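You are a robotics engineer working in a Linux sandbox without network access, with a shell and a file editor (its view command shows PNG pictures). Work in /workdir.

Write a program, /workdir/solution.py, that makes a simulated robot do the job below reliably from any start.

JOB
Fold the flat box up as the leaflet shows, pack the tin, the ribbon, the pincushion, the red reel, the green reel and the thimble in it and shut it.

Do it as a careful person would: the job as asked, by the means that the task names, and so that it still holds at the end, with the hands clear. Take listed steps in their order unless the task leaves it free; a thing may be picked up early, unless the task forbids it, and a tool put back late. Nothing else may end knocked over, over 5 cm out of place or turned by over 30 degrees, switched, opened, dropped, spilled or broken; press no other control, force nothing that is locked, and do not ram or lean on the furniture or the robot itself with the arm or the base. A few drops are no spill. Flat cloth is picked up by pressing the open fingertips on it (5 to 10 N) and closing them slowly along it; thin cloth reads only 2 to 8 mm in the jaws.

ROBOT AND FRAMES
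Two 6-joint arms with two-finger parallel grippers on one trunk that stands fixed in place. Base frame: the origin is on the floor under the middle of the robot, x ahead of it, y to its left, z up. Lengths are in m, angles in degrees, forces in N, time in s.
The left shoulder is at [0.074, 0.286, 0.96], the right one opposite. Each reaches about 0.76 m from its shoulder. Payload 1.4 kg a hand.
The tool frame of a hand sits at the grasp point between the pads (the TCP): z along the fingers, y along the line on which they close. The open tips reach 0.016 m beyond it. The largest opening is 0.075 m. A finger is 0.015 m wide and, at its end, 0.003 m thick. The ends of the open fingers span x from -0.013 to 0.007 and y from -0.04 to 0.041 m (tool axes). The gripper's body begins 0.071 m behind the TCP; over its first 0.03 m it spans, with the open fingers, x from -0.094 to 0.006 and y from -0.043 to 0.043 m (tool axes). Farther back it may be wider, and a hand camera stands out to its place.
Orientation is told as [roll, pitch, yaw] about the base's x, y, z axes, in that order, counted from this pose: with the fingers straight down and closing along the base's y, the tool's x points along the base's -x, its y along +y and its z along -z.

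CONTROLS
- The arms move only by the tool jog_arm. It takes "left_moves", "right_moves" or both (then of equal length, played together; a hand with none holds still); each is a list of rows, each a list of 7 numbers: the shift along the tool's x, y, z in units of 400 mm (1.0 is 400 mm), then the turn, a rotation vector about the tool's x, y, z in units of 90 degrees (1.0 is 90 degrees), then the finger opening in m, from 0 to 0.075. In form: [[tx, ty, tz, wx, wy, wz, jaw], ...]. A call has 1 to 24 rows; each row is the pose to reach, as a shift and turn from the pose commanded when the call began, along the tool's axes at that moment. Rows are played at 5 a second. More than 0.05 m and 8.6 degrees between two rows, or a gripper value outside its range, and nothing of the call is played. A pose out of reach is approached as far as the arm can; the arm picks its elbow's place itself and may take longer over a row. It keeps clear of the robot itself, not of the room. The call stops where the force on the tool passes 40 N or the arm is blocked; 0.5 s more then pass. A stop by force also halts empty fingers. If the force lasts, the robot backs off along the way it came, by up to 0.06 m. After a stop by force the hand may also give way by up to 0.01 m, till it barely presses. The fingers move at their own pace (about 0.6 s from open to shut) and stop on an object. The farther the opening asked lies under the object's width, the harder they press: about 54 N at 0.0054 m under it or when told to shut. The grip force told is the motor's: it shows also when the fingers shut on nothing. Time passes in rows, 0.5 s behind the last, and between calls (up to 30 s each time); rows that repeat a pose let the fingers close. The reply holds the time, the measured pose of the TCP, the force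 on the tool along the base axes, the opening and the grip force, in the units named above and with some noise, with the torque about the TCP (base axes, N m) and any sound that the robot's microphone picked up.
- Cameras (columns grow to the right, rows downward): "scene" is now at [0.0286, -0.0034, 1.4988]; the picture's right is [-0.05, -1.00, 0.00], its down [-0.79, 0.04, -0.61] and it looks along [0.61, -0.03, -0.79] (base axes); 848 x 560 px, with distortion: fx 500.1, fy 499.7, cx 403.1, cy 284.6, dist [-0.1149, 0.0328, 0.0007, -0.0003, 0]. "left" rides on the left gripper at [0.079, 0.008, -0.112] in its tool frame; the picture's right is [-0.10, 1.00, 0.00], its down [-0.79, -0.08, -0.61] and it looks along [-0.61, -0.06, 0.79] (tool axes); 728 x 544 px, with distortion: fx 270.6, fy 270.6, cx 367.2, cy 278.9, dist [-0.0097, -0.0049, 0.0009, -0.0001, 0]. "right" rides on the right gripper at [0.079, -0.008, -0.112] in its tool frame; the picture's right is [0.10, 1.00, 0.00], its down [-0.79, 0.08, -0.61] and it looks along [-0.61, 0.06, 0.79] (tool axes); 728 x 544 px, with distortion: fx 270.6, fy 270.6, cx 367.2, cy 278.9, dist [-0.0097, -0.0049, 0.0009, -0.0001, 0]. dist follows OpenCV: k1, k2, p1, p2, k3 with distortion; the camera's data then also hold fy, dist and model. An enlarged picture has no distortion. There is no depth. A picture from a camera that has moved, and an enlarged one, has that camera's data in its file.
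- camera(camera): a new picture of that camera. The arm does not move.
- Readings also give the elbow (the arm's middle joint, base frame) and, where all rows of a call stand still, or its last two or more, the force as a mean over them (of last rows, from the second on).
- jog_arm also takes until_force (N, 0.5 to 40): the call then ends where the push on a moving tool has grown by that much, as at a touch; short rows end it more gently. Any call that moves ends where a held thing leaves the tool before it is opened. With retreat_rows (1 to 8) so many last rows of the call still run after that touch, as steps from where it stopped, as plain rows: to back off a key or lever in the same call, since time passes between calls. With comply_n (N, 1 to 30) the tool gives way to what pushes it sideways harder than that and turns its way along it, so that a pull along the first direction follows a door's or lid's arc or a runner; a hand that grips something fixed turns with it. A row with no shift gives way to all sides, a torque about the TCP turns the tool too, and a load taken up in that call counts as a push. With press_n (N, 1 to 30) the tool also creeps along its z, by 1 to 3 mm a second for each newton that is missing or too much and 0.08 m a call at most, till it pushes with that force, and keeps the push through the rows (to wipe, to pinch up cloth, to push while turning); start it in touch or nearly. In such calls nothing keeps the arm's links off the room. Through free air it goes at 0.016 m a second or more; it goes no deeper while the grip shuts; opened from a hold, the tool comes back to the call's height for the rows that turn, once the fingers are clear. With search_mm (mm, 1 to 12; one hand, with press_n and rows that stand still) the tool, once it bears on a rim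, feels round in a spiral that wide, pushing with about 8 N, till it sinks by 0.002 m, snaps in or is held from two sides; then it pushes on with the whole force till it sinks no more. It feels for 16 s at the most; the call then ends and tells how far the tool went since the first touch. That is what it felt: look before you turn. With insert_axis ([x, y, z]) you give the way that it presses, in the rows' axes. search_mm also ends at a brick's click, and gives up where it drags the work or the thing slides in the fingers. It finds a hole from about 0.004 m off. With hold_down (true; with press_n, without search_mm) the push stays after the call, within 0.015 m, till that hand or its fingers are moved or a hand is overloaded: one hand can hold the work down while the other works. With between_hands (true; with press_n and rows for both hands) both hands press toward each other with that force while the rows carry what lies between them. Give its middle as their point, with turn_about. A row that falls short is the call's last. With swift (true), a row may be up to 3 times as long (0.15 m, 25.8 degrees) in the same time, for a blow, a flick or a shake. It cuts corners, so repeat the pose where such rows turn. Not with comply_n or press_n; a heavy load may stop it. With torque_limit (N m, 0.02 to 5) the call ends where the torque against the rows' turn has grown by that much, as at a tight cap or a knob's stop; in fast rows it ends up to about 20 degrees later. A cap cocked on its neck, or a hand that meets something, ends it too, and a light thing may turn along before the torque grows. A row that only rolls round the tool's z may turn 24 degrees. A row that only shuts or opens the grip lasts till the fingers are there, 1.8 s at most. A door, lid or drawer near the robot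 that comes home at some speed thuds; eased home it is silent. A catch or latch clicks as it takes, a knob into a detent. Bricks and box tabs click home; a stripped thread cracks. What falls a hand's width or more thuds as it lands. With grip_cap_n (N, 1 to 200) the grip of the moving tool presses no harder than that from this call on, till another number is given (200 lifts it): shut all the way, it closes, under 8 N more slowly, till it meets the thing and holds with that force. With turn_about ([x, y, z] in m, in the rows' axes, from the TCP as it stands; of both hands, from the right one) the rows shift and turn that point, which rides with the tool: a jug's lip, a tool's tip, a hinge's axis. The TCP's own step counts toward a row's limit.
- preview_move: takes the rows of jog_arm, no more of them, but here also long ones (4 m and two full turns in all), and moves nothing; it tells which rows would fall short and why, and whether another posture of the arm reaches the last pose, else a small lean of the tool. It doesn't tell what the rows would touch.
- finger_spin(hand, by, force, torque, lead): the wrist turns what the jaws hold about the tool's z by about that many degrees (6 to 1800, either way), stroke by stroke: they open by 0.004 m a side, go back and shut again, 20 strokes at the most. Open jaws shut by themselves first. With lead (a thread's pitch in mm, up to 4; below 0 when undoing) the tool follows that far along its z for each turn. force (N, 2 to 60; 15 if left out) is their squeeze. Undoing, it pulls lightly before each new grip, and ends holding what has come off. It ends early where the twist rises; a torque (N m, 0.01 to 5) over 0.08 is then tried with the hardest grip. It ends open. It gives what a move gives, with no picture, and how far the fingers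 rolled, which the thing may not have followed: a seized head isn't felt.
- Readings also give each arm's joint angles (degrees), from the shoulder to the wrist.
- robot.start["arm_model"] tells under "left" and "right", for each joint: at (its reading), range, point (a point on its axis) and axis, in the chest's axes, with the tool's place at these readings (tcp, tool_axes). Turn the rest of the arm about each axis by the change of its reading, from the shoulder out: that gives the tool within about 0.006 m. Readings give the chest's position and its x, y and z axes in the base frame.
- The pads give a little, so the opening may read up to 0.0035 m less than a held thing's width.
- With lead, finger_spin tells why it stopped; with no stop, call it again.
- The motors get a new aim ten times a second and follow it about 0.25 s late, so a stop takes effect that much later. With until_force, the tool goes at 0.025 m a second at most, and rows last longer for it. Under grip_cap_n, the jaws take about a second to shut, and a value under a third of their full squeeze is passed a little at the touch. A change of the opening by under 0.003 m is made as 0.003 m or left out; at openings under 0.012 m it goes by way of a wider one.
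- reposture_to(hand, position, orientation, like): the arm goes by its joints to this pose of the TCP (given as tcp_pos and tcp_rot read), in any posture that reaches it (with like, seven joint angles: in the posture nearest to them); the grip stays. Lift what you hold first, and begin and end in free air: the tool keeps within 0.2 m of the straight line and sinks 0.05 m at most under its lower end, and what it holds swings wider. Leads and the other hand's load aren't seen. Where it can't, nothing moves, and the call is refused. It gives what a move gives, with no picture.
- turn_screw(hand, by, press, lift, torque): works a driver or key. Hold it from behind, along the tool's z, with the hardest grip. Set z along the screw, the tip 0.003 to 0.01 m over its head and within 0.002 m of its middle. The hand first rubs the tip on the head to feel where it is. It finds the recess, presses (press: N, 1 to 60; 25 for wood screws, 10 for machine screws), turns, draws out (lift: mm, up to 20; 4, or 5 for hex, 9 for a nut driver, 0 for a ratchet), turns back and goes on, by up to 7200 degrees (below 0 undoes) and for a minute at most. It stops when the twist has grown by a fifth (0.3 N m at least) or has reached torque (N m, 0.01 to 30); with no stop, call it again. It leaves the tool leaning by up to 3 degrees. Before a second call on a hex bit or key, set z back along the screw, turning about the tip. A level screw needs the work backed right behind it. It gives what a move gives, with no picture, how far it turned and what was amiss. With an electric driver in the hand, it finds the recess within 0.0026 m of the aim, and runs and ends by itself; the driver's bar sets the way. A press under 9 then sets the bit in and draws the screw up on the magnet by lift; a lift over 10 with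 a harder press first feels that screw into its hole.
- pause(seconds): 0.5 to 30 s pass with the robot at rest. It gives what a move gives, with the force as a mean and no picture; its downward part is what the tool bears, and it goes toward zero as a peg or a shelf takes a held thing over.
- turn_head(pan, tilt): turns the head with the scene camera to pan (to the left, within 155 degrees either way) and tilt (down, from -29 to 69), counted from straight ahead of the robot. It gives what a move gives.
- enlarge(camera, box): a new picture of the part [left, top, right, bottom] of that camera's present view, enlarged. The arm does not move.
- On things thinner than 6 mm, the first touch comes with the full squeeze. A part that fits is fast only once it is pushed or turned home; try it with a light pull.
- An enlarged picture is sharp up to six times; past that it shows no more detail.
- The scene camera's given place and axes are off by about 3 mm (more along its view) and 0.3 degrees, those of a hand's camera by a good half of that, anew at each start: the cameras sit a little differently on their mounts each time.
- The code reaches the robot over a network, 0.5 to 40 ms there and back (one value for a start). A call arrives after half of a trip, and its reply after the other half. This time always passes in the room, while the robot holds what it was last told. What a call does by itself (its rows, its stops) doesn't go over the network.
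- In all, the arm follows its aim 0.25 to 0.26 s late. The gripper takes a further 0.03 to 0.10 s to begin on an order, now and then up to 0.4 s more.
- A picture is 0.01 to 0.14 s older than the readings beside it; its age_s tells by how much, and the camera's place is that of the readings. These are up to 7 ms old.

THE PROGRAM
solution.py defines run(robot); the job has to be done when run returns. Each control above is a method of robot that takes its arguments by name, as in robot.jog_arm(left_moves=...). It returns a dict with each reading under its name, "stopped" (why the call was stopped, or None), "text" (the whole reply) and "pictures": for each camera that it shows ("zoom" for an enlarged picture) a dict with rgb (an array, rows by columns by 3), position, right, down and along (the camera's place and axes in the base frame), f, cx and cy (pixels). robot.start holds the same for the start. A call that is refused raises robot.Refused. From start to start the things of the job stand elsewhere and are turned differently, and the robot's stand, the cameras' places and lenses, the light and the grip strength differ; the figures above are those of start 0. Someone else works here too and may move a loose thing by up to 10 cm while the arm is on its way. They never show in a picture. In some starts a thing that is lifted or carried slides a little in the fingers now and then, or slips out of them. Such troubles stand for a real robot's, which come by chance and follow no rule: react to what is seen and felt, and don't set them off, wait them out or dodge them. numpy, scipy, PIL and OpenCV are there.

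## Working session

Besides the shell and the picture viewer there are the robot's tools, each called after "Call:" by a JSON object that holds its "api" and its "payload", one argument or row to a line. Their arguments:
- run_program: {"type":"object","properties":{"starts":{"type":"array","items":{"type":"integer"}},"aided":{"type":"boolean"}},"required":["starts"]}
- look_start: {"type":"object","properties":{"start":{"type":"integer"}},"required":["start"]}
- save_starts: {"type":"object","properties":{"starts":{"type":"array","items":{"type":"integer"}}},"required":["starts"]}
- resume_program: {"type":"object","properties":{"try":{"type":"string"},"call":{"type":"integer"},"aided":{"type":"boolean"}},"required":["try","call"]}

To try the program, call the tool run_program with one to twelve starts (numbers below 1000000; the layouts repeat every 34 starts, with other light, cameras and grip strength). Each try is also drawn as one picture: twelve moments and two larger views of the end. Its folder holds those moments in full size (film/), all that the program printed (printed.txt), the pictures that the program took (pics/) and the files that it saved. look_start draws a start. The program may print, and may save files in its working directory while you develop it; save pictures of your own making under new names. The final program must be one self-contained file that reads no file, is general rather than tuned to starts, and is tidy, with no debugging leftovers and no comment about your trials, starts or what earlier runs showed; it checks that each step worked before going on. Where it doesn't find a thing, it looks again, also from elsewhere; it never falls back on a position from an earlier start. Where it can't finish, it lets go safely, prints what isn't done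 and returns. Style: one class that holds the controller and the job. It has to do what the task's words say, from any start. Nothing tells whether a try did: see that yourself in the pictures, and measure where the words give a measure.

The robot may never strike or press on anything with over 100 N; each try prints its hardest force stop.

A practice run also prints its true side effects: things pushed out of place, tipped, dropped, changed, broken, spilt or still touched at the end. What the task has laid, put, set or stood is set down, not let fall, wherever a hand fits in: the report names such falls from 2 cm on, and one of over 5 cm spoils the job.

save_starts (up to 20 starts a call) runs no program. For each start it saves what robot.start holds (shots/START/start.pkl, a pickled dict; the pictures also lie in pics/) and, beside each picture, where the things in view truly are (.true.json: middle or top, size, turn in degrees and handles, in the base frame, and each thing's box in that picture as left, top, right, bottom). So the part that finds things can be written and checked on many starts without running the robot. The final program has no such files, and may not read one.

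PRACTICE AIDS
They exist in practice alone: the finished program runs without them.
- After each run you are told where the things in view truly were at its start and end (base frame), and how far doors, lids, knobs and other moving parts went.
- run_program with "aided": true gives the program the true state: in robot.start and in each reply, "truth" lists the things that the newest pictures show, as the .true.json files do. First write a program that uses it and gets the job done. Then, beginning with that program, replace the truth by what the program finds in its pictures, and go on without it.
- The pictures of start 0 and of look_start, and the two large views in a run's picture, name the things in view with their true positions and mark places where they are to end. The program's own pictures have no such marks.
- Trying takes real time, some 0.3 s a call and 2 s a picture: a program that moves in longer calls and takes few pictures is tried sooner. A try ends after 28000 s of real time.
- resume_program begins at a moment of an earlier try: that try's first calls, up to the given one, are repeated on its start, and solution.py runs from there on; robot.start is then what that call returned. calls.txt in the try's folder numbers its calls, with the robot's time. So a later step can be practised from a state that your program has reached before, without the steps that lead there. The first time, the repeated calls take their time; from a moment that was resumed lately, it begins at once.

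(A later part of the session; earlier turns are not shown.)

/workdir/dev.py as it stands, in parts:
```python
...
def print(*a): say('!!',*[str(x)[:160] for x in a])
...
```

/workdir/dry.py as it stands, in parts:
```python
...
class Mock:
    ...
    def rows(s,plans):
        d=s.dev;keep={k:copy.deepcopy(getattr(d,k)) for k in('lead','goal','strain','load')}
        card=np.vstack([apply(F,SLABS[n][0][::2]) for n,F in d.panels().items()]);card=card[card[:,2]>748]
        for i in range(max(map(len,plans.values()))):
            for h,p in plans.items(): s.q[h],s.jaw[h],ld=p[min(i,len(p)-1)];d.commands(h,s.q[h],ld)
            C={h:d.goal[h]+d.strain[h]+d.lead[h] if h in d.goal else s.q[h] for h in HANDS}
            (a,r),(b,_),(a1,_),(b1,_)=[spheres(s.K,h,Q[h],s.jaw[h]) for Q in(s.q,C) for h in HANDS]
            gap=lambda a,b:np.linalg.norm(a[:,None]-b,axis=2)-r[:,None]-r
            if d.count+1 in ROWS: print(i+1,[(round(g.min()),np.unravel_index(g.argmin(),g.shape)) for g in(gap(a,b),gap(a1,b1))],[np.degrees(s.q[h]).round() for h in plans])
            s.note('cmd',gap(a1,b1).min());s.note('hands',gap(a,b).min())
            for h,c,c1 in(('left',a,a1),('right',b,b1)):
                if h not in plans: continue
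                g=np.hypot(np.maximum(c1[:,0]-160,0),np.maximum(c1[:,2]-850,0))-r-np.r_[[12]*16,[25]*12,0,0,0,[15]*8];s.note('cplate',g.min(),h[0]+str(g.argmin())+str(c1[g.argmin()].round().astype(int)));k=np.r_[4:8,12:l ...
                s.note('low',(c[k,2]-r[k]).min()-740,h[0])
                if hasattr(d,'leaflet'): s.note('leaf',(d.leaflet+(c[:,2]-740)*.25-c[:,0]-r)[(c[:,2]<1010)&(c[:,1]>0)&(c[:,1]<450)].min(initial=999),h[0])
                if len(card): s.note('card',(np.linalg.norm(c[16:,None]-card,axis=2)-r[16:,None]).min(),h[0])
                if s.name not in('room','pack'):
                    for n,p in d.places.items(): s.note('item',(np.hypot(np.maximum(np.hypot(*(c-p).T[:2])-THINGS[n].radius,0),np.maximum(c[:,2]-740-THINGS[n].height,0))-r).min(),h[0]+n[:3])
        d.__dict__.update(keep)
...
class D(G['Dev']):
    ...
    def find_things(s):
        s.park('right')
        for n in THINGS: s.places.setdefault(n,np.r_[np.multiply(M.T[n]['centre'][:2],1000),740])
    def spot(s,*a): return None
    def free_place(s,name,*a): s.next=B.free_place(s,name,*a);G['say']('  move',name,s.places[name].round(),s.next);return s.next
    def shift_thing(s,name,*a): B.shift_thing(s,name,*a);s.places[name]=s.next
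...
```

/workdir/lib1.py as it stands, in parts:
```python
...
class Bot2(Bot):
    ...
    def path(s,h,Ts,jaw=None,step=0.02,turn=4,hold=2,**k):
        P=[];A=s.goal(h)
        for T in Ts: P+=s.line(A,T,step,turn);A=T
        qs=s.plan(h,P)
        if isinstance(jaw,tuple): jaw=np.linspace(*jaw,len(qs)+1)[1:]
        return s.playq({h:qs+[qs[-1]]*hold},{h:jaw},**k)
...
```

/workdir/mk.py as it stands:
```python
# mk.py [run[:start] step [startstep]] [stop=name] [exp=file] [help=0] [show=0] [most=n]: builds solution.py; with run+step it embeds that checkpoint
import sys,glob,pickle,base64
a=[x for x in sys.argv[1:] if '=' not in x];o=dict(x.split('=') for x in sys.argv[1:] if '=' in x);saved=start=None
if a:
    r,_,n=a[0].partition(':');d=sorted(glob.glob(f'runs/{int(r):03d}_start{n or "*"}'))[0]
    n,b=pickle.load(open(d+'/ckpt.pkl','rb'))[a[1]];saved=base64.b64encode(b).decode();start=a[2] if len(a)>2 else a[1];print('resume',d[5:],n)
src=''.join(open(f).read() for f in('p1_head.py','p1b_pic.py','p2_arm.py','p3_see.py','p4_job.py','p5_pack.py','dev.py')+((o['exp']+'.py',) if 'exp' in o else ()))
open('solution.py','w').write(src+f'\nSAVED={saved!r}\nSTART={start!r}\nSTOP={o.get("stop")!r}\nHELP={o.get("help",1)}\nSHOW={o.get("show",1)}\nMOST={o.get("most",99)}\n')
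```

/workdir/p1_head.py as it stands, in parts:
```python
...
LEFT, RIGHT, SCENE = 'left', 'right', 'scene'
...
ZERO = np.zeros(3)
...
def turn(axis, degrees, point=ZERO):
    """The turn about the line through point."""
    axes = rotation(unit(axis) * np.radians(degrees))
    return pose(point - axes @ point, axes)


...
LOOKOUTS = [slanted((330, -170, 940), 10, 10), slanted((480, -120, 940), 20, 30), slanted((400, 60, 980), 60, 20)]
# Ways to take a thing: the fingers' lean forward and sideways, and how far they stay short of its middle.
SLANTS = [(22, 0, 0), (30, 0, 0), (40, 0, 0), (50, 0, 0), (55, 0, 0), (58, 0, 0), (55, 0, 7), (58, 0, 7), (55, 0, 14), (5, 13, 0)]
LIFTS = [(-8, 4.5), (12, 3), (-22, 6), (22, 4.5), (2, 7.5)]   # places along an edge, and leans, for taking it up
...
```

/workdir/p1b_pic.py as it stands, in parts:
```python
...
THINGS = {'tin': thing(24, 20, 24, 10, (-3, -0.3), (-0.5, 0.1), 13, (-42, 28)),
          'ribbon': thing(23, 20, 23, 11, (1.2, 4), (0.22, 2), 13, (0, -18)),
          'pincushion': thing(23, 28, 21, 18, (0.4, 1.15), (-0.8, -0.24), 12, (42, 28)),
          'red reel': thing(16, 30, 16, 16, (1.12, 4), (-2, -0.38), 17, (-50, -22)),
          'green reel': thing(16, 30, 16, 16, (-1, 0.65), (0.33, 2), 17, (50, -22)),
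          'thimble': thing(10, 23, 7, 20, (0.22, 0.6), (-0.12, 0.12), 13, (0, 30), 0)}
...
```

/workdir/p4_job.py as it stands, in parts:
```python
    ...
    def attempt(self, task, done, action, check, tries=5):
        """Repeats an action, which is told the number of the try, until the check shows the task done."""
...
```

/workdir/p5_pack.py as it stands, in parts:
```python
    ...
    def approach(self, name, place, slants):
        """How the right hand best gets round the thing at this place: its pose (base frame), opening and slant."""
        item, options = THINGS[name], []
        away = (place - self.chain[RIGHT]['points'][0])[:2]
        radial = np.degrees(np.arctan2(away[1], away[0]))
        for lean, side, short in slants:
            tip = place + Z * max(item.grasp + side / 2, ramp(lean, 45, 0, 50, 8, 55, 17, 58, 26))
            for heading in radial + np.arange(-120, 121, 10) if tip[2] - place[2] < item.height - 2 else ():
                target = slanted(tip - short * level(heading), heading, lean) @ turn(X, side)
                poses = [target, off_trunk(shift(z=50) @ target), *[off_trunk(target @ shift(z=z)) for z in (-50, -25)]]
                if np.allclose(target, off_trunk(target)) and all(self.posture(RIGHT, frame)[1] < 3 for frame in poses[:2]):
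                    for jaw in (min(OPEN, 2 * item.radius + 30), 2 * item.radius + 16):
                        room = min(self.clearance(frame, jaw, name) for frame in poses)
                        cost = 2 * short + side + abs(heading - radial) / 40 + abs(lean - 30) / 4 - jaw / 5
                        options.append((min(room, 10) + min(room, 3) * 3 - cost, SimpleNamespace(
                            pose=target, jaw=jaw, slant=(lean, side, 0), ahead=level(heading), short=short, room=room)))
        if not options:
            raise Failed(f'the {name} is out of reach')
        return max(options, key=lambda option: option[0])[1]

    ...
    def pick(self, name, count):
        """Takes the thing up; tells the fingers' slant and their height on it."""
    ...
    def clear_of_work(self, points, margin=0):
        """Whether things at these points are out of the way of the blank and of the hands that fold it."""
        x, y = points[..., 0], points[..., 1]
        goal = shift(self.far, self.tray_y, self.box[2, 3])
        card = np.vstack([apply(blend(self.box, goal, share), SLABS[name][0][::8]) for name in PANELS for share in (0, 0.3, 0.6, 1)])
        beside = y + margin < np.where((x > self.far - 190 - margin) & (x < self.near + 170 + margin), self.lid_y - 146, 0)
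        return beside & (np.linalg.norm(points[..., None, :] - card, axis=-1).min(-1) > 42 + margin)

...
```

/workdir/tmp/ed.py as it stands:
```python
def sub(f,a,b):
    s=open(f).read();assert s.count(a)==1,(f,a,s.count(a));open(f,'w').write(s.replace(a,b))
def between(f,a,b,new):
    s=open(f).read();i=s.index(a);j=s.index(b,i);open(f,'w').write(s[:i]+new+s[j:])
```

```bash
cd /workdir && python3 - <<'E'
import sys;sys.path.insert(0,'tmp')
from ed import *
sub('dry.py',"np.maximum(c1[:,2]-850,0))-r-np.r_","np.maximum(np.abs(c1[:,2]-818)-32,0))-r-np.r_")
sub('p1_head.py',"# Ways to take a thing: the fingers' lean forward and sideways, and how far they stay short of its middle.","# Ways to take a thing: the fingers' lean, and how far they stay short of its middle.")
sub('p1_head.py',"SLANTS = [(22, 0, 0), (30, 0, 0), (40, 0, 0), (50, 0, 0), (55, 0, 0), (58, 0, 0), (55, 0, 7), (58, 0, 7), (55, 0, 14), (5, 13, 0)]",
"SLANTS = [(22, 0), (30, 0), (40, 0), (50, 0), (55, 0), (58, 0), (55, 7), (58, 7), (55, 14), (1, 0)]")
sub('p5_pack.py',"for lean, side, short in slants:","for lean, short in slants:")
sub('p5_pack.py',"max(item.grasp + side / 2, ramp","max(item.grasp, ramp")
sub('p5_pack.py',"heading, lean) @ turn(X, side)","heading, lean)")
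sub('p5_pack.py',"cost = 2 * short + side + abs","cost = 2 * short + abs")
sub('p5_pack.py',"slant=(lean, side, 0)","slant=(lean, 0)")
E
grep -E '^#|!!|stopped' runs/066_start4/dev.txt | cut -c1-190 | head -24
python3 mk.py help=0 most=6 && time python3 dry.py 4 edge=135 leaflet=533 jx=-12 -v | grep -v '^ >' | cut -c1-200
```

```text
# bear 0 t0
# room 44 t61
# place 47 t63
# far 82 t98
# near 183 t189
# ears 322 t311
# front 534 t530
# fw 620 t609
!! placing the box: the arm was stopped: right hand would fall short: row 4, 5, 6 (row 4: the arm would meet the robot's body; short by 0.005 m and 0.0 degrees; no
!! placing the box: the arm was stopped: right hand would fall short: row 4, 5, 6 (row 4: the arm would meet the robot's body; short by 0.004 m and 0.0 degrees; no
!! placing the box: the arm was stopped: right hand would fall short: row 4, 5, 6 (row 4: the arm would meet the robot's body; short by 0.006 m and 0.0 degrees; no
!! placing the box: the arm was stopped: right hand would fall short: row 4, 5, 6 (row 4: the arm would meet the robot's body; short by 0.007 m and 0.0 degrees; no
!! placing the box: the arm was stopped: right hand would fall short: row 4, 5, 6 (row 4: the arm would meet the robot's body; short by 0.004 m and 0.0 degrees; no
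!! placing the box: the arm was stopped: right hand would fall short: row 4, 5, 6 (row 4: the arm would meet the robot's body; short by 0.004 m and 0.0 degrees; no
!! placing the box: the arm was stopped: right hand would fall short: row 4, 5, 6 (row 4: the arm would meet the robot's body; short by 0.004 m and 0.0 degrees; no
!! placing the box: the arm was stopped: right hand would fall short: row 4, 5, 6 (row 4: the arm would meet the robot's body; short by 0.004 m and 0.0 degrees; no
!! placing the box: the arm was stopped: right hand would fall short: row 4, 5, 6 (row 4: the arm would meet the robot's body; short by 0.004 m and 0.0 degrees; no
!! folding the far wing: placing the box did not work
!! placing the box: the arm was stopped: right hand would fall short: row 4, 5, 6 (row 4: the arm would meet the robot's body; short by 0.005 m and 0.0 degrees; no
!! placing the box: the arm was stopped: right hand would fall short: row 4, 5, 6 (row 4: the arm would meet the robot's body; short by 0.004 m and 0.0 degrees; no
!! placing the box: the arm was stopped: right hand would fall short: row 5, 6 (row 5: the arm would meet the robot's body; short by 0.01 m and 1.0 degrees; no cle
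!! placing the box: the arm was stopped: right hand would fall short: row 5, 6 (row 5: the arm would meet the robot's body; short by 0.011 m and 1.0 degrees; no cl
!! placing the box: the arm was stopped: right hand would fall short: row 5, 6 (row 5: the arm would meet the robot's body; short by 0.013 m and 1.0 degrees; no cl
!! placing the box: the arm was stopped: right hand would fall short: row 5, 6 (row 5: the arm would meet the robot's body; short by 0.007 m and 1.0 degrees; no cl
  bear   
  room   !! cplate 4@40r28[ 182 -289  840]:pick<succeeds
  place  low 57 item 33 
  far    cmd 36 hands 44 low 44 leaf 28 !! cplate -5@145r24[190  71 767]:unload<inspect
  near   cmd 35 hands 33 low 42 card 17 leaf 39 !! cplate -7@175r28[168  27 778]:hold<start
  ears   hands 21 cplate 44 low 28 leaf 34 card 57 
  front  cmd 28 hands 40 low 38 card 39 !! cplate 1@434r28[179 164 821]:track<roll_front
  fw     cmd 39 hands 37 low 29 card 18 !! cplate -3@492r28[174  38 780]:descend<pinch leaf 9@504l:tip_up<start
  nw     cmd 38 hands 32 low 46 card 16 !! cplate -2@607r28[176  40 821]:tip_up<start
  flap   cmd 37 hands 40 cplate 35 low 29 card 23 
  back   cplate 41 low 47 card 31 
  pack   card 33 !! cplate 3@800r18[ 204 -137  849]:pick<stow
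  shut   cmd 56 hands 54 low 42 !! card -33@986l:together<both
end done rib1 | 0 troubles, 1014 calls 25 s
   restate r(-95,-389,197.3) e(-0,-0,0) w75.1 f(-1,-1,-1)
  edge 135 leaflet 533 far 348 near 390 [ 0.   0.   0.   0.   0.   0.  -0.   0.7  0.7 -0.1  0.  -0.   0.   0.7  0.7 -0.1 -0.  -0. ] None
   way thimble [ 291. -164.] (30, 0) 0 jaw 50 room 25 head 50
  move thimble [ 291. -164.  740.] [570. -70. 740.]
   way thimble [570. -70.] (30, 0) 0 jaw 50 room 21 head 24
  press [[392.0, 290.0], [423.0, -99.0]]
  at [336. 226. 740.  -0.]
  at [378. 226. 740.   0.]
  at [378. 100. 740.   0.]
  at [336. 100. 740.   0.]
  move tin [ 439. -204.  740.] [336. 128. 740.]
   way tin [ 439. -204.] (30, 0) 0 jaw 75 room 39 head 14
  move ribbon [ 207. -166.  740.] [378.  82. 740.]
   way ribbon [ 207. -166.] (1, 0) 0 jaw 75 room 42 head 2
  move ribbon [ 207. -166.  740.] [ 305. -140.  740.]
   way ribbon [ 305. -140.] (1, 0) 0 jaw 75 room 25 head 33
  move ribbon [ 305. -140.  740.] [378.  82. 740.]
   way ribbon [ 305. -140.] (30, 0) 0 jaw 75 room 22 head 43
  move pincushion [ 558. -152.  740.] [420. 128. 740.]
   way pincushion [ 558. -152.] (30, 0) 0 jaw 75 room 34 head 17
  move red reel [ 635. -185.  740.] [328.  78. 740.]
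   way red reel [ 635. -185.] (30, 0) 0 jaw 62 room 43 head 11
  move green reel [ 348. -220.  740.] [428.  78. 740.]
   way green reel [ 348. -220.] (30, 0) 0 jaw 62 room 43 head 16
  move thimble [570. -70. 740.] [378. 130. 740.]
   way thimble [570. -70.] (30, 0) 0 jaw 50 room 39 head 24
real	0m25.288s
user	0m25.036s
sys	0m0.532s
```

```bash
cd /workdir && cat > e4.py <<'E'
def picks(s):
    s.find_things()
    for name in sorted(THINGS,key=lambda n:-np.linalg.norm((s.places.get(n,ZERO)-s.chain[RIGHT]['points'][0])[:2])):
        if name not in('thimble','pincushion') and name in s.places and 330<s.places[name][0] and np.linalg.norm((s.places[name]-s.chain[RIGHT]['points'][0])[:2])<590: continue
        ok=[]
        def action(c):
            s.shift_thing(name,*s.pick(name,c),lambda p:s.clear_of_work(p,10));ok.append(1)
        try: s.attempt('packing the '+name,lambda:bool(ok),action,s.find_things,4)
        except Failed as e: print(e)
STEPS=lambda d:[('bear',d.get_bearings),('room',d.make_room),('picks',lambda:picks(d)),('x',None)]
E
python3 mk.py help=0 most=6 exp=e4 stop=x && sed -i 's/    def spot(s,\*a): return None/    def spot(s,v,n,c,r): return c+(1,2,0)/' dry.py && python3 dry.py 0 edge=333 leaflet=760 -v | grep -v '^ >' | cut -c1-150
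```

```text
  bear   
  room   
  picks  !! low 0@42r:pick<succeeds item -6@44rgre:grip<pick
x done | 0 troubles, 133 calls 13 s
   restate r(-198,-665,234.7) e(-0,0,-0) w75.0 f(0,-0,0)
  edge 333 leaflet 760 far 403 near 455 [ 0.   0.   0.   0.   0.   0.  -0.   0.7  0.7 -0.1  0.  -0.   0.   0.7  0.7 -0.1 -0.   0. ] None
   way green reel [ 787. -256.] (58, 0) 0 jaw 62 room 0 head -7
  move green reel [ 787. -256.  740.] [ 615. -110.  740.]
   way green reel [ 615. -110.] (58, 0) 0 jaw 62 room 0 head 9
   way tin [ 680. -237.] (30, 0) 0 jaw 75 room 39 head 6
  move tin [ 680. -237.  740.] [ 525. -125.  740.]
   way tin [ 525. -125.] (30, 0) 0 jaw 75 room 17 head 21
   way thimble [ 590. -258.] (30, 0) 0 jaw 50 room 14 head 5
  move thimble [ 590. -258.  740.] [ 590. -270.  740.]
   way thimble [ 590. -270.] (30, 0) 0 jaw 50 room 25 head 3
   way pincushion [ 463. -255.] (30, 0) 0 jaw 75 room 10 head 6
  move pincushion [ 463. -255.  740.] [ 470. -270.  740.]
   way pincushion [ 470. -270.] (30, 0) 0 jaw 75 room 25 head 4
```

```bash
cd /workdir && tail -12 solution.py | cut -c1-160 && ls runs | tail -3
```

```text
        def action(c):
            s.shift_thing(name,*s.pick(name,c),lambda p:s.clear_of_work(p,10));ok.append(1)
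        try: s.attempt('packing the '+name,lambda:bool(ok),action,s.find_things,4)
        except Failed as e: print(e)
STEPS=lambda d:[('bear',d.get_bearings),('room',d.make_room),('picks',lambda:picks(d)),('x',None)]

SAVED=None
START=None
STOP='x'
HELP=0
SHOW=1
MOST=6
066_start34
066_start4
067_start4
```

Call:
{"api": "run_program", "payload": {
  "starts": [68,70,72,83,82,71],
  "aided": true
}}

```text
start 68: the program ran to its end; ended at 185 s after 166 calls; force stops 0; side effects: none; picture: runs/068_start68/film.png
truly, at the start (base frame, m): flat box middle [0.498, 0.106, 0.741], turned 1.0 degrees; tin middle [0.68, -0.237, 0.75], turned -122.0 degrees; flat box inside top [0.498, 0.108, 0.743], turned 1.0 degrees; ribbon middle [0.442, -0.177, 0.75], turned -116.0 degrees; pincushion middle [0.463, -0.255, 0.754], turned -79.0 degrees; red reel middle [0.591, -0.191, 0.755], turned -8.0 degrees; green reel middle [0.787, -0.256, 0.755], turned 93.0 degrees; thimble middle [0.59, -0.258, 0.751], turned 76.0 degrees; flat box left front ear middle [0.386, 0.012, 0.741], turned to -0.0 degrees (shut 90.0, open 0.0); flat box left side middle [0.385, 0.105, 0.741], turned to -0.0 degrees (shut 90.0, open 0.0); flat box left back ear middle [0.384, 0.197, 0.741], turned to 0.0 degrees (shut 90.0, open 0.0); flat box front wall middle [0.499, 0.013, 0.741], turned to -0.0 degrees (shut 90.0, open 0.0); flat box wall top middle [0.5, -0.017, 0.741], turned to -0.0 degrees (shut 90.0, open 0.0); flat box inner wall middle [0.5, -0.046, 0.741], turned to -0.0 degrees (shut 90.0, open 0.0); flat box left lid wing middle [0.394, 0.289, 0.741], turned to 0.0 degrees (shut 90.0, open 0.0); flat box back wall middle [0.497, 0.2, 0.741], turned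 to -0.0 degrees (shut 90.0, open 0.0)
truly, at the end (base frame, m): flat box middle [0.498, 0.106, 0.741], turned 1.0 degrees; tin middle [0.526, -0.128, 0.75], turned -107.0 degrees; flat box inside top [0.498, 0.108, 0.743], turned 1.0 degrees; ribbon middle [0.435, -0.18, 0.75], turned -126.0 degrees; pincushion middle [0.469, -0.268, 0.754], turned -61.0 degrees; red reel middle [0.559, -0.186, 0.755], turned 45.0 degrees; green reel middle [0.624, -0.104, 0.755], turned 97.0 degrees; thimble middle [0.595, -0.257, 0.751], turned 75.0 degrees; flat box lid flap middle [0.494, 0.371, 0.741], turned to 0.0 degrees (shut 90.0, open 0.0); flat box left lid wing middle [0.394, 0.289, 0.741], turned to 0.0 degrees (shut 90.0, open 0.0); flat box lid middle [0.495, 0.288, 0.741], turned to -0.0 degrees (shut 90.0, open 0.0); flat box left back ear middle [0.384, 0.197, 0.741], turned to 0.0 degrees (shut 90.0, open 0.0); flat box back wall middle [0.497, 0.2, 0.741], turned to -0.0 degrees (shut 90.0, open 0.0); flat box right lid wing middle [0.597, 0.292, 0.741], turned to 0.0 degrees (shut 90.0, open 0.0); flat box inner wall middle [0.5, -0.046, 0.741], turned to -0.0 degrees (shut 90.0, open 0.0)
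truly, parts that move: flat box left front ear turns from 90 (shut) to 0 (open) degrees: -0 at the start, -0 to -0 on the way, -0 at the end; flat box left side turns from 90 (shut) to 0 (open) degrees: -0 at the start, -0 to -0 on the way, -0 at the end; flat box left back ear turns from 90 (shut) to 0 (open) degrees: 0 at the start, 0 to 0 on the way, 0 at the end; flat box front wall turns from 90 (shut) to 0 (open) degrees: -0 at the start, -0 to -0 on the way, -0 at the end; flat box wall top turns from 90 (shut) to 0 (open) degrees: -0 at the start, -0 to -0 on the way, -0 at the end; flat box inner wall turns from 90 (shut) to 0 (open) degrees: -0 at the start, -0 to -0 on the way, -0 at the end; flat box left lid wing turns from 90 (shut) to 0 (open) degrees: 0 at the start, 0 to 0 on the way, 0 at the end; flat box back wall turns from 90 (shut) to 0 (open) degrees: -0 at the start, -0 to -0 on the way, -0 at the end
x done | 0 troubles, 166 calls 147 s

start 70: the program ran to its end; ended at 217 s after 187 calls; force stops 0; side effects: none; picture: runs/068_start70/film.png
truly, at the start (base frame, m): flat box middle [0.399, 0.187, 0.741], turned -29.0 degrees; tin middle [0.414, -0.072, 0.75], turned 104.0 degrees; flat box inside top [0.4, 0.189, 0.743], turned -29.0 degrees; ribbon middle [0.737, -0.075, 0.75], turned -150.0 degrees; pincushion middle [0.649, -0.081, 0.754], turned -31.0 degrees; red reel middle [0.637, 0.019, 0.755], turned 2.0 degrees; green reel middle [0.612, -0.161, 0.755], turned -144.0 degrees; thimble middle [0.365, -0.172, 0.751], turned -52.0 degrees; flat box left front ear middle [0.256, 0.16, 0.741], turned to -0.0 degrees (shut 90.0, open 0.0); flat box front wall middle [0.354, 0.105, 0.741], turned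 to -0.0 degrees (shut 90.0, open 0.0); flat box wall top middle [0.34, 0.079, 0.741], turned to -0.0 degrees (shut 90.0, open 0.0); flat box left side middle [0.3, 0.241, 0.741], turned to -0.0 degrees (shut 90.0, open 0.0); flat box inner wall middle [0.326, 0.053, 0.741], turned to -0.0 degrees (shut 90.0, open 0.0); flat box left back ear middle [0.345, 0.323, 0.741], turned to 0.0 degrees (shut 90.0, open 0.0); flat box right front ear middle [0.454, 0.052, 0.741], turned to -0.0 degrees (shut 90.0, open 0.0); flat box back wall middle [0.444, 0.269, 0.741], turned to -0.0 degrees (shut 90.0, open 0.0)
truly, at the end (base frame, m): flat box middle [0.399, 0.187, 0.741], turned -29.0 degrees; tin middle [0.414, -0.072, 0.75], turned 104.0 degrees; flat box inside top [0.4, 0.189, 0.743], turned -29.0 degrees; ribbon middle [0.554, -0.107, 0.75], turned -138.0 degrees; pincushion middle [0.478, -0.171, 0.754], turned -36.0 degrees; red reel middle [0.579, -0.02, 0.755], turned 2.0 degrees; green reel middle [0.612, -0.161, 0.755], turned -144.0 degrees; thimble middle [0.362, -0.174, 0.751], turned -48.0 degrees; flat box left lid wing middle [0.399, 0.398, 0.741], turned to 0.0 degrees (shut 90.0, open 0.0); flat box left back ear middle [0.345, 0.323, 0.741], turned to 0.0 degrees (shut 90.0, open 0.0); flat box lid flap middle [0.526, 0.419, 0.741], turned to 0.0 degrees (shut 90.0, open 0.0); flat box lid middle [0.486, 0.346, 0.741], turned to -0.0 degrees (shut 90.0, open 0.0); flat box left side middle [0.3, 0.241, 0.741], turned to -0.0 degrees (shut 90.0, open 0.0); flat box back wall middle [0.444, 0.269, 0.741], turned to -0.0 degrees (shut 90.0, open 0.0); flat box left front ear middle [0.256, 0.16, 0.741], turned to -0.0 degrees (shut 90.0, open 0.0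); flat box right lid wing middle [0.577, 0.3, 0.741], turned to 0.0 degrees (shut 90.0, open 0.0)
truly, parts that move: flat box left front ear turns from 90 (shut) to 0 (open) degrees: -0 at the start, -0 to -0 on the way, -0 at the end; flat box front wall turns from 90 (shut) to 0 (open) degrees: -0 at the start, -0 to -0 on the way, -0 at the end; flat box wall top turns from 90 (shut) to 0 (open) degrees: -0 at the start, -0 to -0 on the way, -0 at the end; flat box left side turns from 90 (shut) to 0 (open) degrees: -0 at the start, -0 to -0 on the way, -0 at the end; flat box inner wall turns from 90 (shut) to 0 (open) degrees: -0 at the start, -0 to -0 on the way, -0 at the end; flat box left back ear turns from 90 (shut) to 0 (open) degrees: 0 at the start, 0 to 0 on the way, 0 at the end; flat box right front ear turns from 90 (shut) to 0 (open) degrees: -0 at the start, -0 to -0 on the way, -0 at the end; flat box back wall turns from 90 (shut) to 0 (open) degrees: -0 at the start, -0 to -0 on the way, -0 at the end
x done rib1 | 1 troubles, 187 calls 168 s

start 72: the program ran to its end; ended at 237 s after 212 calls; force stops 0; side effects: none; picture: runs/068_start72/film.png
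truly, at the start (base frame, m): flat box middle [0.366, 0.056, 0.741], turned 6.0 degrees; tin middle [0.439, -0.204, 0.75], turned -148.0 degrees; flat box inside top [0.366, 0.058, 0.743], turned 6.0 degrees; ribbon middle [0.207, -0.166, 0.75], turned 111.0 degrees; pincushion middle [0.558, -0.152, 0.754], turned 159.0 degrees; red reel middle [0.635, -0.185, 0.755], turned 100.0 degrees; green reel middle [0.348, -0.22, 0.755], turned 179.0 degrees; thimble middle [0.291, -0.164, 0.751], turned 49.0 degrees; flat box left side middle [0.253, 0.044, 0.741], turned to -0.0 degrees (shut 90.0, open 0.0); flat box left front ear middle [0.264, -0.048, 0.741], turned to -0.0 degrees (shut 90.0, open 0.0); flat box front wall middle [0.376, -0.036, 0.741], turned to -0.0 degrees (shut 90.0, open 0.0); flat box left back ear middle [0.243, 0.135, 0.741], turned to 0.0 degrees (shut 90.0, open 0.0); flat box wall top middle [0.38, -0.066, 0.741], turned to -0.0 degrees (shut 90.0, open 0.0); flat box back wall middle [0.355, 0.149, 0.741], turned to -0.0 degrees (shut 90.0, open 0.0); flat box inner wall middle [0.383, -0.095, 0.741], turned to -0.0 degrees (shut 90.0, open 0.0); flat box left lid wing middle [0.244, 0.228, 0.741], turned to 0.0 degrees (shut 90.0, open 0.0)
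truly, at the end (base frame, m): flat box middle [0.366, 0.056, 0.741], turned 6.0 degrees; tin middle [0.439, -0.204, 0.75], turned -148.0 degrees; flat box inside top [0.366, 0.058, 0.743], turned 6.0 degrees; ribbon middle [0.202, -0.168, 0.75], turned 110.0 degrees; pincushion middle [0.537, -0.162, 0.754], turned 158.0 degrees; red reel middle [0.635, -0.185, 0.755], turned 100.0 degrees; green reel middle [0.348, -0.22, 0.755], turned 179.0 degrees; thimble middle [0.615, -0.115, 0.751], turned 50.0 degrees; flat box lid flap middle [0.336, 0.319, 0.741], turned to 0.0 degrees (shut 90.0, open 0.0); flat box lid middle [0.345, 0.236, 0.741], turned to -0.0 degrees (shut 90.0, open 0.0); flat box left lid wing middle [0.244, 0.228, 0.741], turned to 0.0 degrees (shut 90.0, open 0.0); flat box right lid wing middle [0.446, 0.251, 0.741], turned to 0.0 degrees (shut 90.0, open 0.0); flat box inner wall middle [0.383, -0.095, 0.741], turned to -0.0 degrees (shut 90.0, open 0.0); flat box wall top middle [0.38, -0.066, 0.741], turned to -0.0 degrees (shut 90.0, open 0.0); flat box left front ear middle [0.264, -0.048, 0.741], turned to -0.0 degrees (shut 90.0, open 0.0); flat box front wall middle [0.376, -0.036, 0.741], turned to -0.0 degrees (shut 90.0, open 0.0)
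truly, parts that move: flat box left side turns from 90 (shut) to 0 (open) degrees: -0 at the start, -0 to -0 on the way, -0 at the end; flat box left front ear turns from 90 (shut) to 0 (open) degrees: -0 at the start, -0 to -0 on the way, -0 at the end; flat box front wall turns from 90 (shut) to 0 (open) degrees: -0 at the start, -0 to -0 on the way, -0 at the end; flat box left back ear turns from 90 (shut) to 0 (open) degrees: 0 at the start, 0 to 0 on the way, 0 at the end; flat box wall top turns from 90 (shut) to 0 (open) degrees: -0 at the start, -0 to -0 on the way, -0 at the end; flat box back wall turns from 90 (shut) to 0 (open) degrees: -0 at the start, -0 to -0 on the way, -0 at the end; flat box inner wall turns from 90 (shut) to 0 (open) degrees: -0 at the start, -0 to -0 on the way, -0 at the end; flat box left lid wing turns from 90 (shut) to 0 (open) degrees: 0 at the start, 0 to 0 on the way, 0 at the end
x done thi1 thi2 thi3 rib1 rib2 rib3 | 10 troubles, 212 calls 193 s

start 83: the program ran to its end; ended at 271 s after 192 calls; force stops 0; side effects: none; picture: runs/068_start83/film.png
truly, at the start (base frame, m): flat box middle [0.41, 0.162, 0.741], turned 17.0 degrees; tin middle [0.518, -0.154, 0.75], turned -128.0 degrees; flat box inside top [0.409, 0.163, 0.743], turned 17.0 degrees; ribbon middle [0.695, -0.011, 0.75], turned 114.0 degrees; pincushion middle [0.496, -0.076, 0.754], turned 88.0 degrees; red reel middle [0.392, -0.116, 0.755], turned -73.0 degrees; green reel middle [0.59, 0.017, 0.755], turned -95.0 degrees; thimble middle [0.413, -0.196, 0.751], turned 78.0 degrees; flat box left side middle [0.301, 0.129, 0.741], turned to -0.0 degrees (shut 90.0, open 0.0); flat box left front ear middle [0.328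, 0.04, 0.741], turned to -0.0 degrees (shut 90.0, open 0.0); flat box left back ear middle [0.275, 0.218, 0.741], turned to 0.0 degrees (shut 90.0, open 0.0); flat box front wall middle [0.437, 0.072, 0.741], turned to -0.0 degrees (shut 90.0, open 0.0); flat box wall top middle [0.445, 0.044, 0.741], turned to -0.0 degrees (shut 90.0, open 0.0); flat box inner wall middle [0.454, 0.015, 0.741], turned to -0.0 degrees (shut 90.0, open 0.0); flat box back wall middle [0.383, 0.251, 0.741], turned to -0.0 degrees (shut 90.0, open 0.0); flat box left lid wing middle [0.259, 0.309, 0.741], turned to 0.0 degrees (shut 90.0, open 0.0)
truly, at the end (base frame, m): flat box middle [0.41, 0.162, 0.741], turned 17.0 degrees; tin middle [0.518, -0.154, 0.75], turned -128.0 degrees; flat box inside top [0.409, 0.163, 0.743], turned 17.0 degrees; ribbon middle [0.695, -0.011, 0.75], turned 114.0 degrees; pincushion middle [0.496, -0.076, 0.754], turned 88.0 degrees; red reel middle [0.392, -0.116, 0.755], turned -73.0 degrees; green reel middle [0.671, 0.033, 0.755], turned -110.0 degrees; thimble middle [0.413, -0.196, 0.751], turned 78.0 degrees; flat box lid flap middle [0.333, 0.415, 0.741], turned to 0.0 degrees (shut 90.0, open 0.0); flat box lid middle [0.357, 0.335, 0.741], turned to -0.0 degrees (shut 90.0, open 0.0); flat box left lid wing middle [0.259, 0.309, 0.741], turned to 0.0 degrees (shut 90.0, open 0.0); flat box right lid wing middle [0.454, 0.367, 0.741], turned to 0.0 degrees (shut 90.0, open 0.0); flat box back wall middle [0.383, 0.251, 0.741], turned to -0.0 degrees (shut 90.0, open 0.0); flat box left back ear middle [0.275, 0.218, 0.741], turned to 0.0 degrees (shut 90.0, open 0.0); flat box right back ear middle [0.491, 0.283, 0.741], turned to 0.0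 degrees (shut 90.0, open 0.0); flat box left side middle [0.301, 0.129, 0.741], turned to -0.0 degrees (shut 90.0, open 0.0)
truly, parts that move: flat box left side turns from 90 (shut) to 0 (open) degrees: -0 at the start, -0 to -0 on the way, -0 at the end; flat box left front ear turns from 90 (shut) to 0 (open) degrees: -0 at the start, -0 to -0 on the way, -0 at the end; flat box left back ear turns from 90 (shut) to 0 (open) degrees: 0 at the start, 0 to 0 on the way, 0 at the end; flat box front wall turns from 90 (shut) to 0 (open) degrees: -0 at the start, -0 to -0 on the way, -0 at the end; flat box wall top turns from 90 (shut) to 0 (open) degrees: -0 at the start, -0 to -0 on the way, -0 at the end; flat box inner wall turns from 90 (shut) to 0 (open) degrees: -0 at the start, -0 to -0 on the way, -0 at the end; flat box back wall turns from 90 (shut) to 0 (open) degrees: -0 at the start, -0 to -0 on the way, -0 at the end; flat box left lid wing turns from 90 (shut) to 0 (open) degrees: 0 at the start, 0 to 0 on the way, 0 at the end
room FAILED making room mr1 mr2 mr3 mr4 mr5 mr6 mr7 mr8 mr9 mr10 | 10 troubles, 192 calls 195 s

start 82: the program ran to its end; ended at 175 s after 162 calls; force stops 0; side effects: none; picture: runs/068_start82/film.png
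truly, at the start (base frame, m): flat box middle [0.336, 0.217, 0.741], turned 138.0 degrees; tin middle [0.291, -0.182, 0.75], turned -69.0 degrees; flat box inside top [0.335, 0.216, 0.743], turned 138.0 degrees; ribbon middle [0.645, -0.188, 0.75], turned -109.0 degrees; pincushion middle [0.545, -0.108, 0.754], turned -165.0 degrees; red reel middle [0.417, -0.08, 0.755], turned -58.0 degrees; green reel middle [0.419, -0.15, 0.755], turned -132.0 degrees; thimble middle [0.515, -0.219, 0.751], turned -107.0 degrees; flat box left back ear middle [0.358, 0.073, 0.741], turned to 0.0 degrees (shut 90.0, open 0.0); flat box back wall middle [0.273, 0.148, 0.741], turned to -0.0 degrees (shut 90.0, open 0.0); flat box left lid wing middle [0.287, 0.012, 0.741], turned to 0.0 degrees (shut 90.0, open 0.0); flat box left side middle [0.42, 0.141, 0.741], turned to -0.0 degrees (shut 90.0, open 0.0); flat box lid middle [0.214, 0.083, 0.741], turned to -0.0 degrees (shut 90.0, open 0.0); flat box right back ear middle [0.19, 0.225, 0.741], turned to 0.0 degrees (shut 90.0, open 0.0); flat box lid flap middle [0.158, 0.021, 0.741], turned to 0.0 degrees (shut 90.0, open 0.0); flat box left front ear middle [0.482, 0.21, 0.741], turned to -0.0 degrees (shut 90.0, open 0.0)
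truly, at the end (base frame, m): flat box middle [0.336, 0.217, 0.741], turned 138.0 degrees; tin middle [0.306, -0.183, 0.75], turned -80.0 degrees; flat box inside top [0.335, 0.216, 0.743], turned 138.0 degrees; ribbon middle [0.64, -0.191, 0.75], turned -109.0 degrees; pincushion middle [0.543, -0.105, 0.754], turned -166.0 degrees; red reel middle [0.417, -0.08, 0.755], turned -58.0 degrees; green reel middle [0.419, -0.15, 0.755], turned -132.0 degrees; thimble middle [0.514, -0.218, 0.751], turned -107.0 degrees; flat box right front ear middle [0.315, 0.362, 0.741], turned to -0.0 degrees (shut 90.0, open 0.0); flat box right side middle [0.252, 0.293, 0.741], turned to 0.0 degrees (shut 90.0, open 0.0); flat box inner wall middle [0.439, 0.33, 0.741], turned to -0.0 degrees (shut 90.0, open 0.0); flat box wall top middle [0.419, 0.308, 0.741], turned to -0.0 degrees (shut 90.0, open 0.0); flat box front wall middle [0.399, 0.286, 0.741], turned to -0.0 degrees (shut 90.0, open 0.0); flat box right back ear middle [0.19, 0.225, 0.741], turned to 0.0 degrees (shut 90.0, open 0.0); flat box left front ear middle [0.482, 0.21, 0.741], turned to -0.0 degrees (shut 90.0, open 0.0); flat box back wall middle [0.273, 0.148, 0.741], turned to -0.0 degrees (shut 90.0, open 0.0)
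truly, parts that move: flat box left back ear turns from 90 (shut) to 0 (open) degrees: 0 at the start, 0 to 0 on the way, 0 at the end; flat box back wall turns from 90 (shut) to 0 (open) degrees: -0 at the start, -0 to -0 on the way, -0 at the end; flat box left lid wing turns from 90 (shut) to 0 (open) degrees: 0 at the start, 0 to 0 on the way, 0 at the end; flat box left side turns from 90 (shut) to 0 (open) degrees: -0 at the start, -0 to -0 on the way, -0 at the end; flat box lid turns from 90 (shut) to 0 (open) degrees: -0 at the start, -0 to -0 on the way, -0 at the end; flat box right back ear turns from 90 (shut) to 0 (open) degrees: 0 at the start, 0 to 0 on the way, 0 at the end; flat box lid flap turns from 90 (shut) to 0 (open) degrees: 0 at the start, 0 to 0 on the way, 0 at the end; flat box left front ear turns from 90 (shut) to 0 (open) degrees: -0 at the start, -0 to -0 on the way, -0 at the end
x done | 0 troubles, 162 calls 140 s

start 71: the program ran to its end; ended at 243 s after 222 calls; force stops 0; side effects: none; picture: runs/068_start71/film.png
truly, at the start (base frame, m): flat box middle [0.461, 0.24, 0.741], turned 45.0 degrees; tin middle [0.564, -0.054, 0.75], turned -175.0 degrees; flat box inside top [0.46, 0.242, 0.743], turned 45.0 degrees; ribbon middle [0.683, -0.071, 0.75], turned -20.0 degrees; pincushion middle [0.395, -0.073, 0.754], turned -77.0 degrees; red reel middle [0.31, -0.071, 0.755], turned -98.0 degrees; green reel middle [0.322, 0.054, 0.755], turned 121.0 degrees; thimble middle [0.486, -0.078, 0.751], turned -69.0 degrees; flat box left side middle [0.381, 0.161, 0.741], turned to -0.0 degrees (shut 90.0, open 0.0); flat box left back ear middle [0.316, 0.226, 0.741], turned to 0.0 degrees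 (shut 90.0, open 0.0); flat box back wall middle [0.395, 0.307, 0.741], turned to -0.0 degrees (shut 90.0, open 0.0); flat box left front ear middle [0.446, 0.095, 0.741], turned to -0.0 degrees (shut 90.0, open 0.0); flat box left lid wing middle [0.259, 0.3, 0.741], turned to 0.0 degrees (shut 90.0, open 0.0); flat box front wall middle [0.527, 0.174, 0.741], turned to -0.0 degrees (shut 90.0, open 0.0); flat box lid middle [0.333, 0.369, 0.741], turned to -0.0 degrees (shut 90.0, open 0.0); flat box wall top middle [0.548, 0.153, 0.741], turned to -0.0 degrees (shut 90.0, open 0.0)
truly, at the end (base frame, m): flat box middle [0.461, 0.24, 0.741], turned 45.0 degrees; tin middle [0.564, -0.054, 0.75], turned -175.0 degrees; flat box inside top [0.46, 0.242, 0.743], turned 45.0 degrees; ribbon middle [0.628, -0.134, 0.75], turned -23.0 degrees; pincushion middle [0.399, -0.062, 0.754], turned -77.0 degrees; red reel middle [0.309, -0.062, 0.755], turned -95.0 degrees; green reel middle [0.305, -0.149, 0.755], turned 80.0 degrees; thimble middle [0.485, -0.083, 0.751], turned -70.0 degrees; flat box lid flap middle [0.275, 0.428, 0.741], turned to 0.0 degrees (shut 90.0, open 0.0); flat box right lid wing middle [0.404, 0.443, 0.741], turned to 0.0 degrees (shut 90.0, open 0.0); flat box lid middle [0.333, 0.369, 0.741], turned to -0.0 degrees (shut 90.0, open 0.0); flat box left lid wing middle [0.259, 0.3, 0.741], turned to 0.0 degrees (shut 90.0, open 0.0); flat box right back ear middle [0.476, 0.386, 0.741], turned to 0.0 degrees (shut 90.0, open 0.0); flat box back wall middle [0.395, 0.307, 0.741], turned to -0.0 degrees (shut 90.0, open 0.0); flat box left back ear middle [0.316, 0.226, 0.741], turned to 0.0 degrees (shut 90.0, open 0.0); flat box right side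 middle [0.541, 0.32, 0.741], turned to -0.0 degrees (shut 90.0, open 0.0)
truly, parts that move: flat box left side turns from 90 (shut) to 0 (open) degrees: -0 at the start, -0 to -0 on the way, -0 at the end; flat box left back ear turns from 90 (shut) to 0 (open) degrees: 0 at the start, 0 to 0 on the way, 0 at the end; flat box back wall turns from 90 (shut) to 0 (open) degrees: -0 at the start, -0 to -0 on the way, -0 at the end; flat box left front ear turns from 90 (shut) to 0 (open) degrees: -0 at the start, -0 to -0 on the way, -0 at the end; flat box left lid wing turns from 90 (shut) to 0 (open) degrees: 0 at the start, 0 to 0 on the way, 0 at the end; flat box front wall turns from 90 (shut) to 0 (open) degrees: -0 at the start, -0 to -0 on the way, -0 at the end; flat box lid turns from 90 (shut) to 0 (open) degrees: -0 at the start, -0 to -0 on the way, -0 at the end; flat box wall top turns from 90 (shut) to 0 (open) degrees: -0 at the start, -0 to -0 on the way, -0 at the end
x done | 0 troubles, 222 calls 193 s
```

```bash
cd /workdir && for s in 68 70 72 83; do echo == $s; grep -vE '^ >|things' runs/068_start$s/dev.txt | cut -c1-170 | sed -n 3,30p; done
```

```text
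== 68
  9 S (504,108,1.0) off(-6,-2,1 y0.0) c [0]
  edge 333 leaflet 777 far 403 near 455 [ 0.7  2.4 -1.6  0.2  0.1  0.   0.2  0.6  0.4 -1.6  0.8  3.   0.1  0.8  0.9  0.9 -0.6 -2.7] [-1.7  0.3  1.2  0.1  0. ]
# room 44 t60
# picks 47 t62
   way green reel [ 786. -255.] (58, 0) 0 jaw 62 room -0 head -6
   seen [78.6 -7.1]
   60 picked r(280,-362,29.2) e(1,4,3) w28.6 f(-3,0,1) box(-2,0,1 y0 t0)
   way green reel [ 615. -110.] (58, 0) 0 jaw 62 room -0 head 9
   67 set r(108,-215,29.8) e(-4,3,1) w28.6 f(-6,-1,11) box(-2,0,1 y0 t0)
   way tin [ 680. -236.] (30, 0) 0 jaw 75 room 39 head 6
   seen [7.  1.4]
   88 picked r(174,-343,15.9) e(0,1,3) w46.2 f(-8,-1,0) box(-2,0,1 y0 t0)
   way tin [ 525. -125.] (30, 0) 0 jaw 75 room 16 head 21
   95 set r(16,-235,14.2) e(-6,-4,-2) w46.2 f(-2,-2,8) box(-2,0,1 y0 t0)
   way thimble [ 586. -255.] (30, 0) 0 jaw 50 room 20 head 5
   seen [-5.3 -3.5]
   116 picked r(81,-366,12.5) e(2,-0,-1) w15.9 f(-4,-1,1) box(-2,0,1 y0 t0)
   way thimble [ 590. -255.] (30, 0) 0 jaw 50 room 20 head 5
   123 set r(79,-364,11.4) e(-6,-2,-1) w15.9 f(-3,-1,7) box(-2,0,1 y0 t0)
   way pincushion [ 460. -253.] (30, 0) 0 jaw 75 room 13 head -13
   seen [ 1.4 -2.1]
   146 picked r(-46,-359,11.4) e(2,0,-1) w43.5 f(-2,-1,-0) box(-2,0,1 y0 t0)
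   way pincushion [ 470. -270.] (30, 0) 0 jaw 75 room 25 head 4
   155 set r(-43,-374,9.8) e(-8,1,-2) w43.5 f(-2,-1,8) box(-2,0,1 y0 t0)
# x 166 t185
== 70
  9 S (401,181,-28.9) off(-5,4,1 y-0.1) c [0]
  edge 243 leaflet 655 far 390 near 390 [-1.7 -0.4 -7.   0.1 -0.  -0.1 -0.1  0.6  0.7 -0.2 -0.5 -1.4 -0.3  0.7  0.5  2.6 -2.5  0.4] [-1.3  1.3  1.  -0.3  0. ]
# room 44 t61
   way red reel [637.  15.] (40, 0) 0 jaw 62 room 28 head 29
   seen [7.7 5.6]
   59 picked r(287,-36,17.2) e(-1,0,0) w30.4 f(-7,-4,2) box(-1,1,1 y-0 t0)
   way red reel [580. -25.] (40, 0) 0 jaw 62 room 24 head 28
   68 set r(254,-99,15.1) e(-5,-1,-2) w30.4 f(-4,-2,6) box(-1,1,1 y-0 t0)
# picks 79 t97
   way ribbon [737. -79.] (50, 0) 0 jaw 75 room 10 head 18
   seen [11.7  8.3]
   stopped stopped in row 1 (right hand): the held thing left the tool; the commanded pose is now the measured one 95
   restate r(418,-66,15.7) e(-0,0,0) w31.2 f(-2,-0,3)
!! packing the ribbon: the arm was stopped: stopped in row 1 (right hand): the held thing left the tool; the commanded pose is now the measured one
   way ribbon [748. -69.] (55, 0) 0 jaw 75 room -0 head 19
   seen [23.2 11.9]
   113 picked r(428,-55,22.1) e(4,-0,5) w41.7 f(2,-0,1) box(-1,1,1 y-0 t0)
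   way ribbon [ 545. -105.] (55, 0) 0 jaw 75 room -0 head 12
   120 set r(265,-190,16.8) e(-2,-6,-5) w41.7 f(-2,-2,6) box(-1,1,1 y-0 t0)
   way pincushion [634. -86.] (30, 0) 0 jaw 75 room 16 head 20
   seen [4.3 3.1]
   141 picked r(334,-125,14.7) e(0,0,3) w42.1 f(-4,-1,2) box(-1,1,1 y-0 t0)
   way pincushion [ 480. -175.] (30, 0) 0 jaw 75 room 38 head 17
   148 set r(236,-281,12.2) e(-7,-4,-3) w42.1 f(-2,-1,8) box(-1,1,1 y-0 t0)
   way thimble [ 359. -177.] (30, 0) 0 jaw 50 room 39 head 22
   seen [-9.2 -4.7]
   169 picked r(139,-340,11.9) e(1,-1,-1) w16.0 f(-3,-1,2) box(-1,1,1 y-0 t0)
   way thimble [ 360. -175.] (30, 0) 0 jaw 50 room 39 head 23
== 72
  9 S (372,59,6.3) off(-6,-2,1 y-0.3) c [0]
  edge 198 leaflet 535 far 350 near 390 [ 0.9  2.1 -4.6  0.1  0.1 -0.  -0.4  0.7  0.4 -1.9 -2.3  2.6 -0.3  0.7  0.8 -1.5 -0.6 -1. ] [-0.7  0.9  1.2 -0.2  0. ]
# room 44 t61
   way thimble [ 290. -162.] (30, 0) 0 jaw 50 room 26 head 51
   seen [ -9.8 -13.8]
   57 picked r(-101,-209,11.5) e(0,-0,-2) w16.6 f(-2,-3,2) box(-1,1,1 y-0 t0)
   way thimble [570. -65.] (30, 0) 0 jaw 50 room 25 head 25
   64 set r(183,-142,11.4) e(-6,0,-0) w16.6 f(-2,-1,6) box(-1,1,1 y-0 t0)
# picks 75 t94
   way thimble [560. -62.] (30, 0) 0 jaw 50 room 26 head 25
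   seen [-4.6 -8.1]
   88 picked r(177,-142,14.5) e(-2,1,1) w0.0 f(-6,-3,1) box(-1,1,1 y-0 t0)
!! packing the thimble: the fingers hold 0 mm instead of the thimble
   way thimble [565. -59.] (30, 0) 0 jaw 50 room 29 head 26
   seen [-4.7 -9.2]
   103 picked r(187,-139,15.0) e(2,2,2) w15.0 f(-3,-1,1) box(-1,1,1 y-0 t0)
!! packing the thimble: the fingers hold 15 mm instead of the thimble
   way thimble [566. -60.] (30, 0) 0 jaw 50 room 28 head 25
   seen [ 32.5 -58.8]
!! packing the thimble: the thimble has been moved
   way thimble [ 607. -116.] (30, 0) 0 jaw 50 room 20 head 19
   seen [-5.5 -6.4]
   130 picked r(216,-199,16.1) e(2,3,3) w0.0 f(-6,-1,1) box(-1,1,1 y-0 t0)
!! packing the thimble: the fingers hold 0 mm instead of the thimble
!! packing the thimble did not work
   way pincushion [ 555. -152.] (30, 0) 0 jaw 75 room 38 head 17
   seen [ 0.4 -2.2]
   145 picked r(164,-225,12.9) e(0,3,1) w43.0 f(-5,-1,1) box(-1,1,1 y-0 t0)
== 83
  9 S (415,163,16.7) off(-5,1,1 y0.3) c [0]
  edge 243 leaflet 610 far 390 near 390 [ 1.   1.9 -0.8  0.2  0.  -0.   0.3  0.7  0.6 -0.7  0.2 -1.5  0.7  0.9  1.2  3.6  2.1 -3.6] [-1.5  1.5  1.2  0.3  0. ]
# room 44 t60
   way green reel [590.  17.] (30, 0) 0 jaw 62 room 33 head 31
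   seen [74.6 15.8]
!! making room: the green reel has been moved
   way green reel [658.  33.] (50, 0) 0 jaw 62 room 13 head -1
   seen [28.2 -2.4]
   67 picked r(197,-193,21.3) e(1,2,4) w0.0 f(-4,-1,1) box(-2,1,1 y0 t0)
!! making room: the fingers hold 0 mm instead of the green reel
   way green reel [663.  32.] (50, 0) 0 jaw 62 room 8 head -1
   seen [34.3 -2.2]
   82 picked r(207,-197,19.0) e(-1,1,2) w0.0 f(0,1,2) box(-2,1,1 y0 t0)
!! making room: the fingers hold 0 mm instead of the green reel
   way green reel [669.  32.] (50, 0) 0 jaw 48 room 6 head -1
   seen [38.7 -2.4]
   97 picked r(202,-196,20.3) e(0,1,3) w0.0 f(-6,-4,2) box(-2,1,1 y0 t0)
!! making room: the fingers hold 0 mm instead of the green reel
   way green reel [669.  32.] (50, 0) 0 jaw 48 room 6 head -1
   seen [42.  -2.5]
   112 picked r(205,-197,18.8) e(-2,2,2) w0.4 f(-8,-5,2) box(-2,1,1 y0 t0)
!! making room: the fingers hold 0 mm instead of the green reel
   way green reel [668.  32.] (50, 0) 0 jaw 48 room 6 head -1
   seen [35.9 -2.6]
   127 picked r(206,-196,21.1) e(-0,2,4) w0.4 f(-4,-3,2) box(-2,1,1 y0 t0)
!! making room: the fingers hold 0 mm instead of the green reel
   way green reel [668.  32.] (50, 0) 0 jaw 48 room 6 head -1
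   seen [37.2 -2.6]
```

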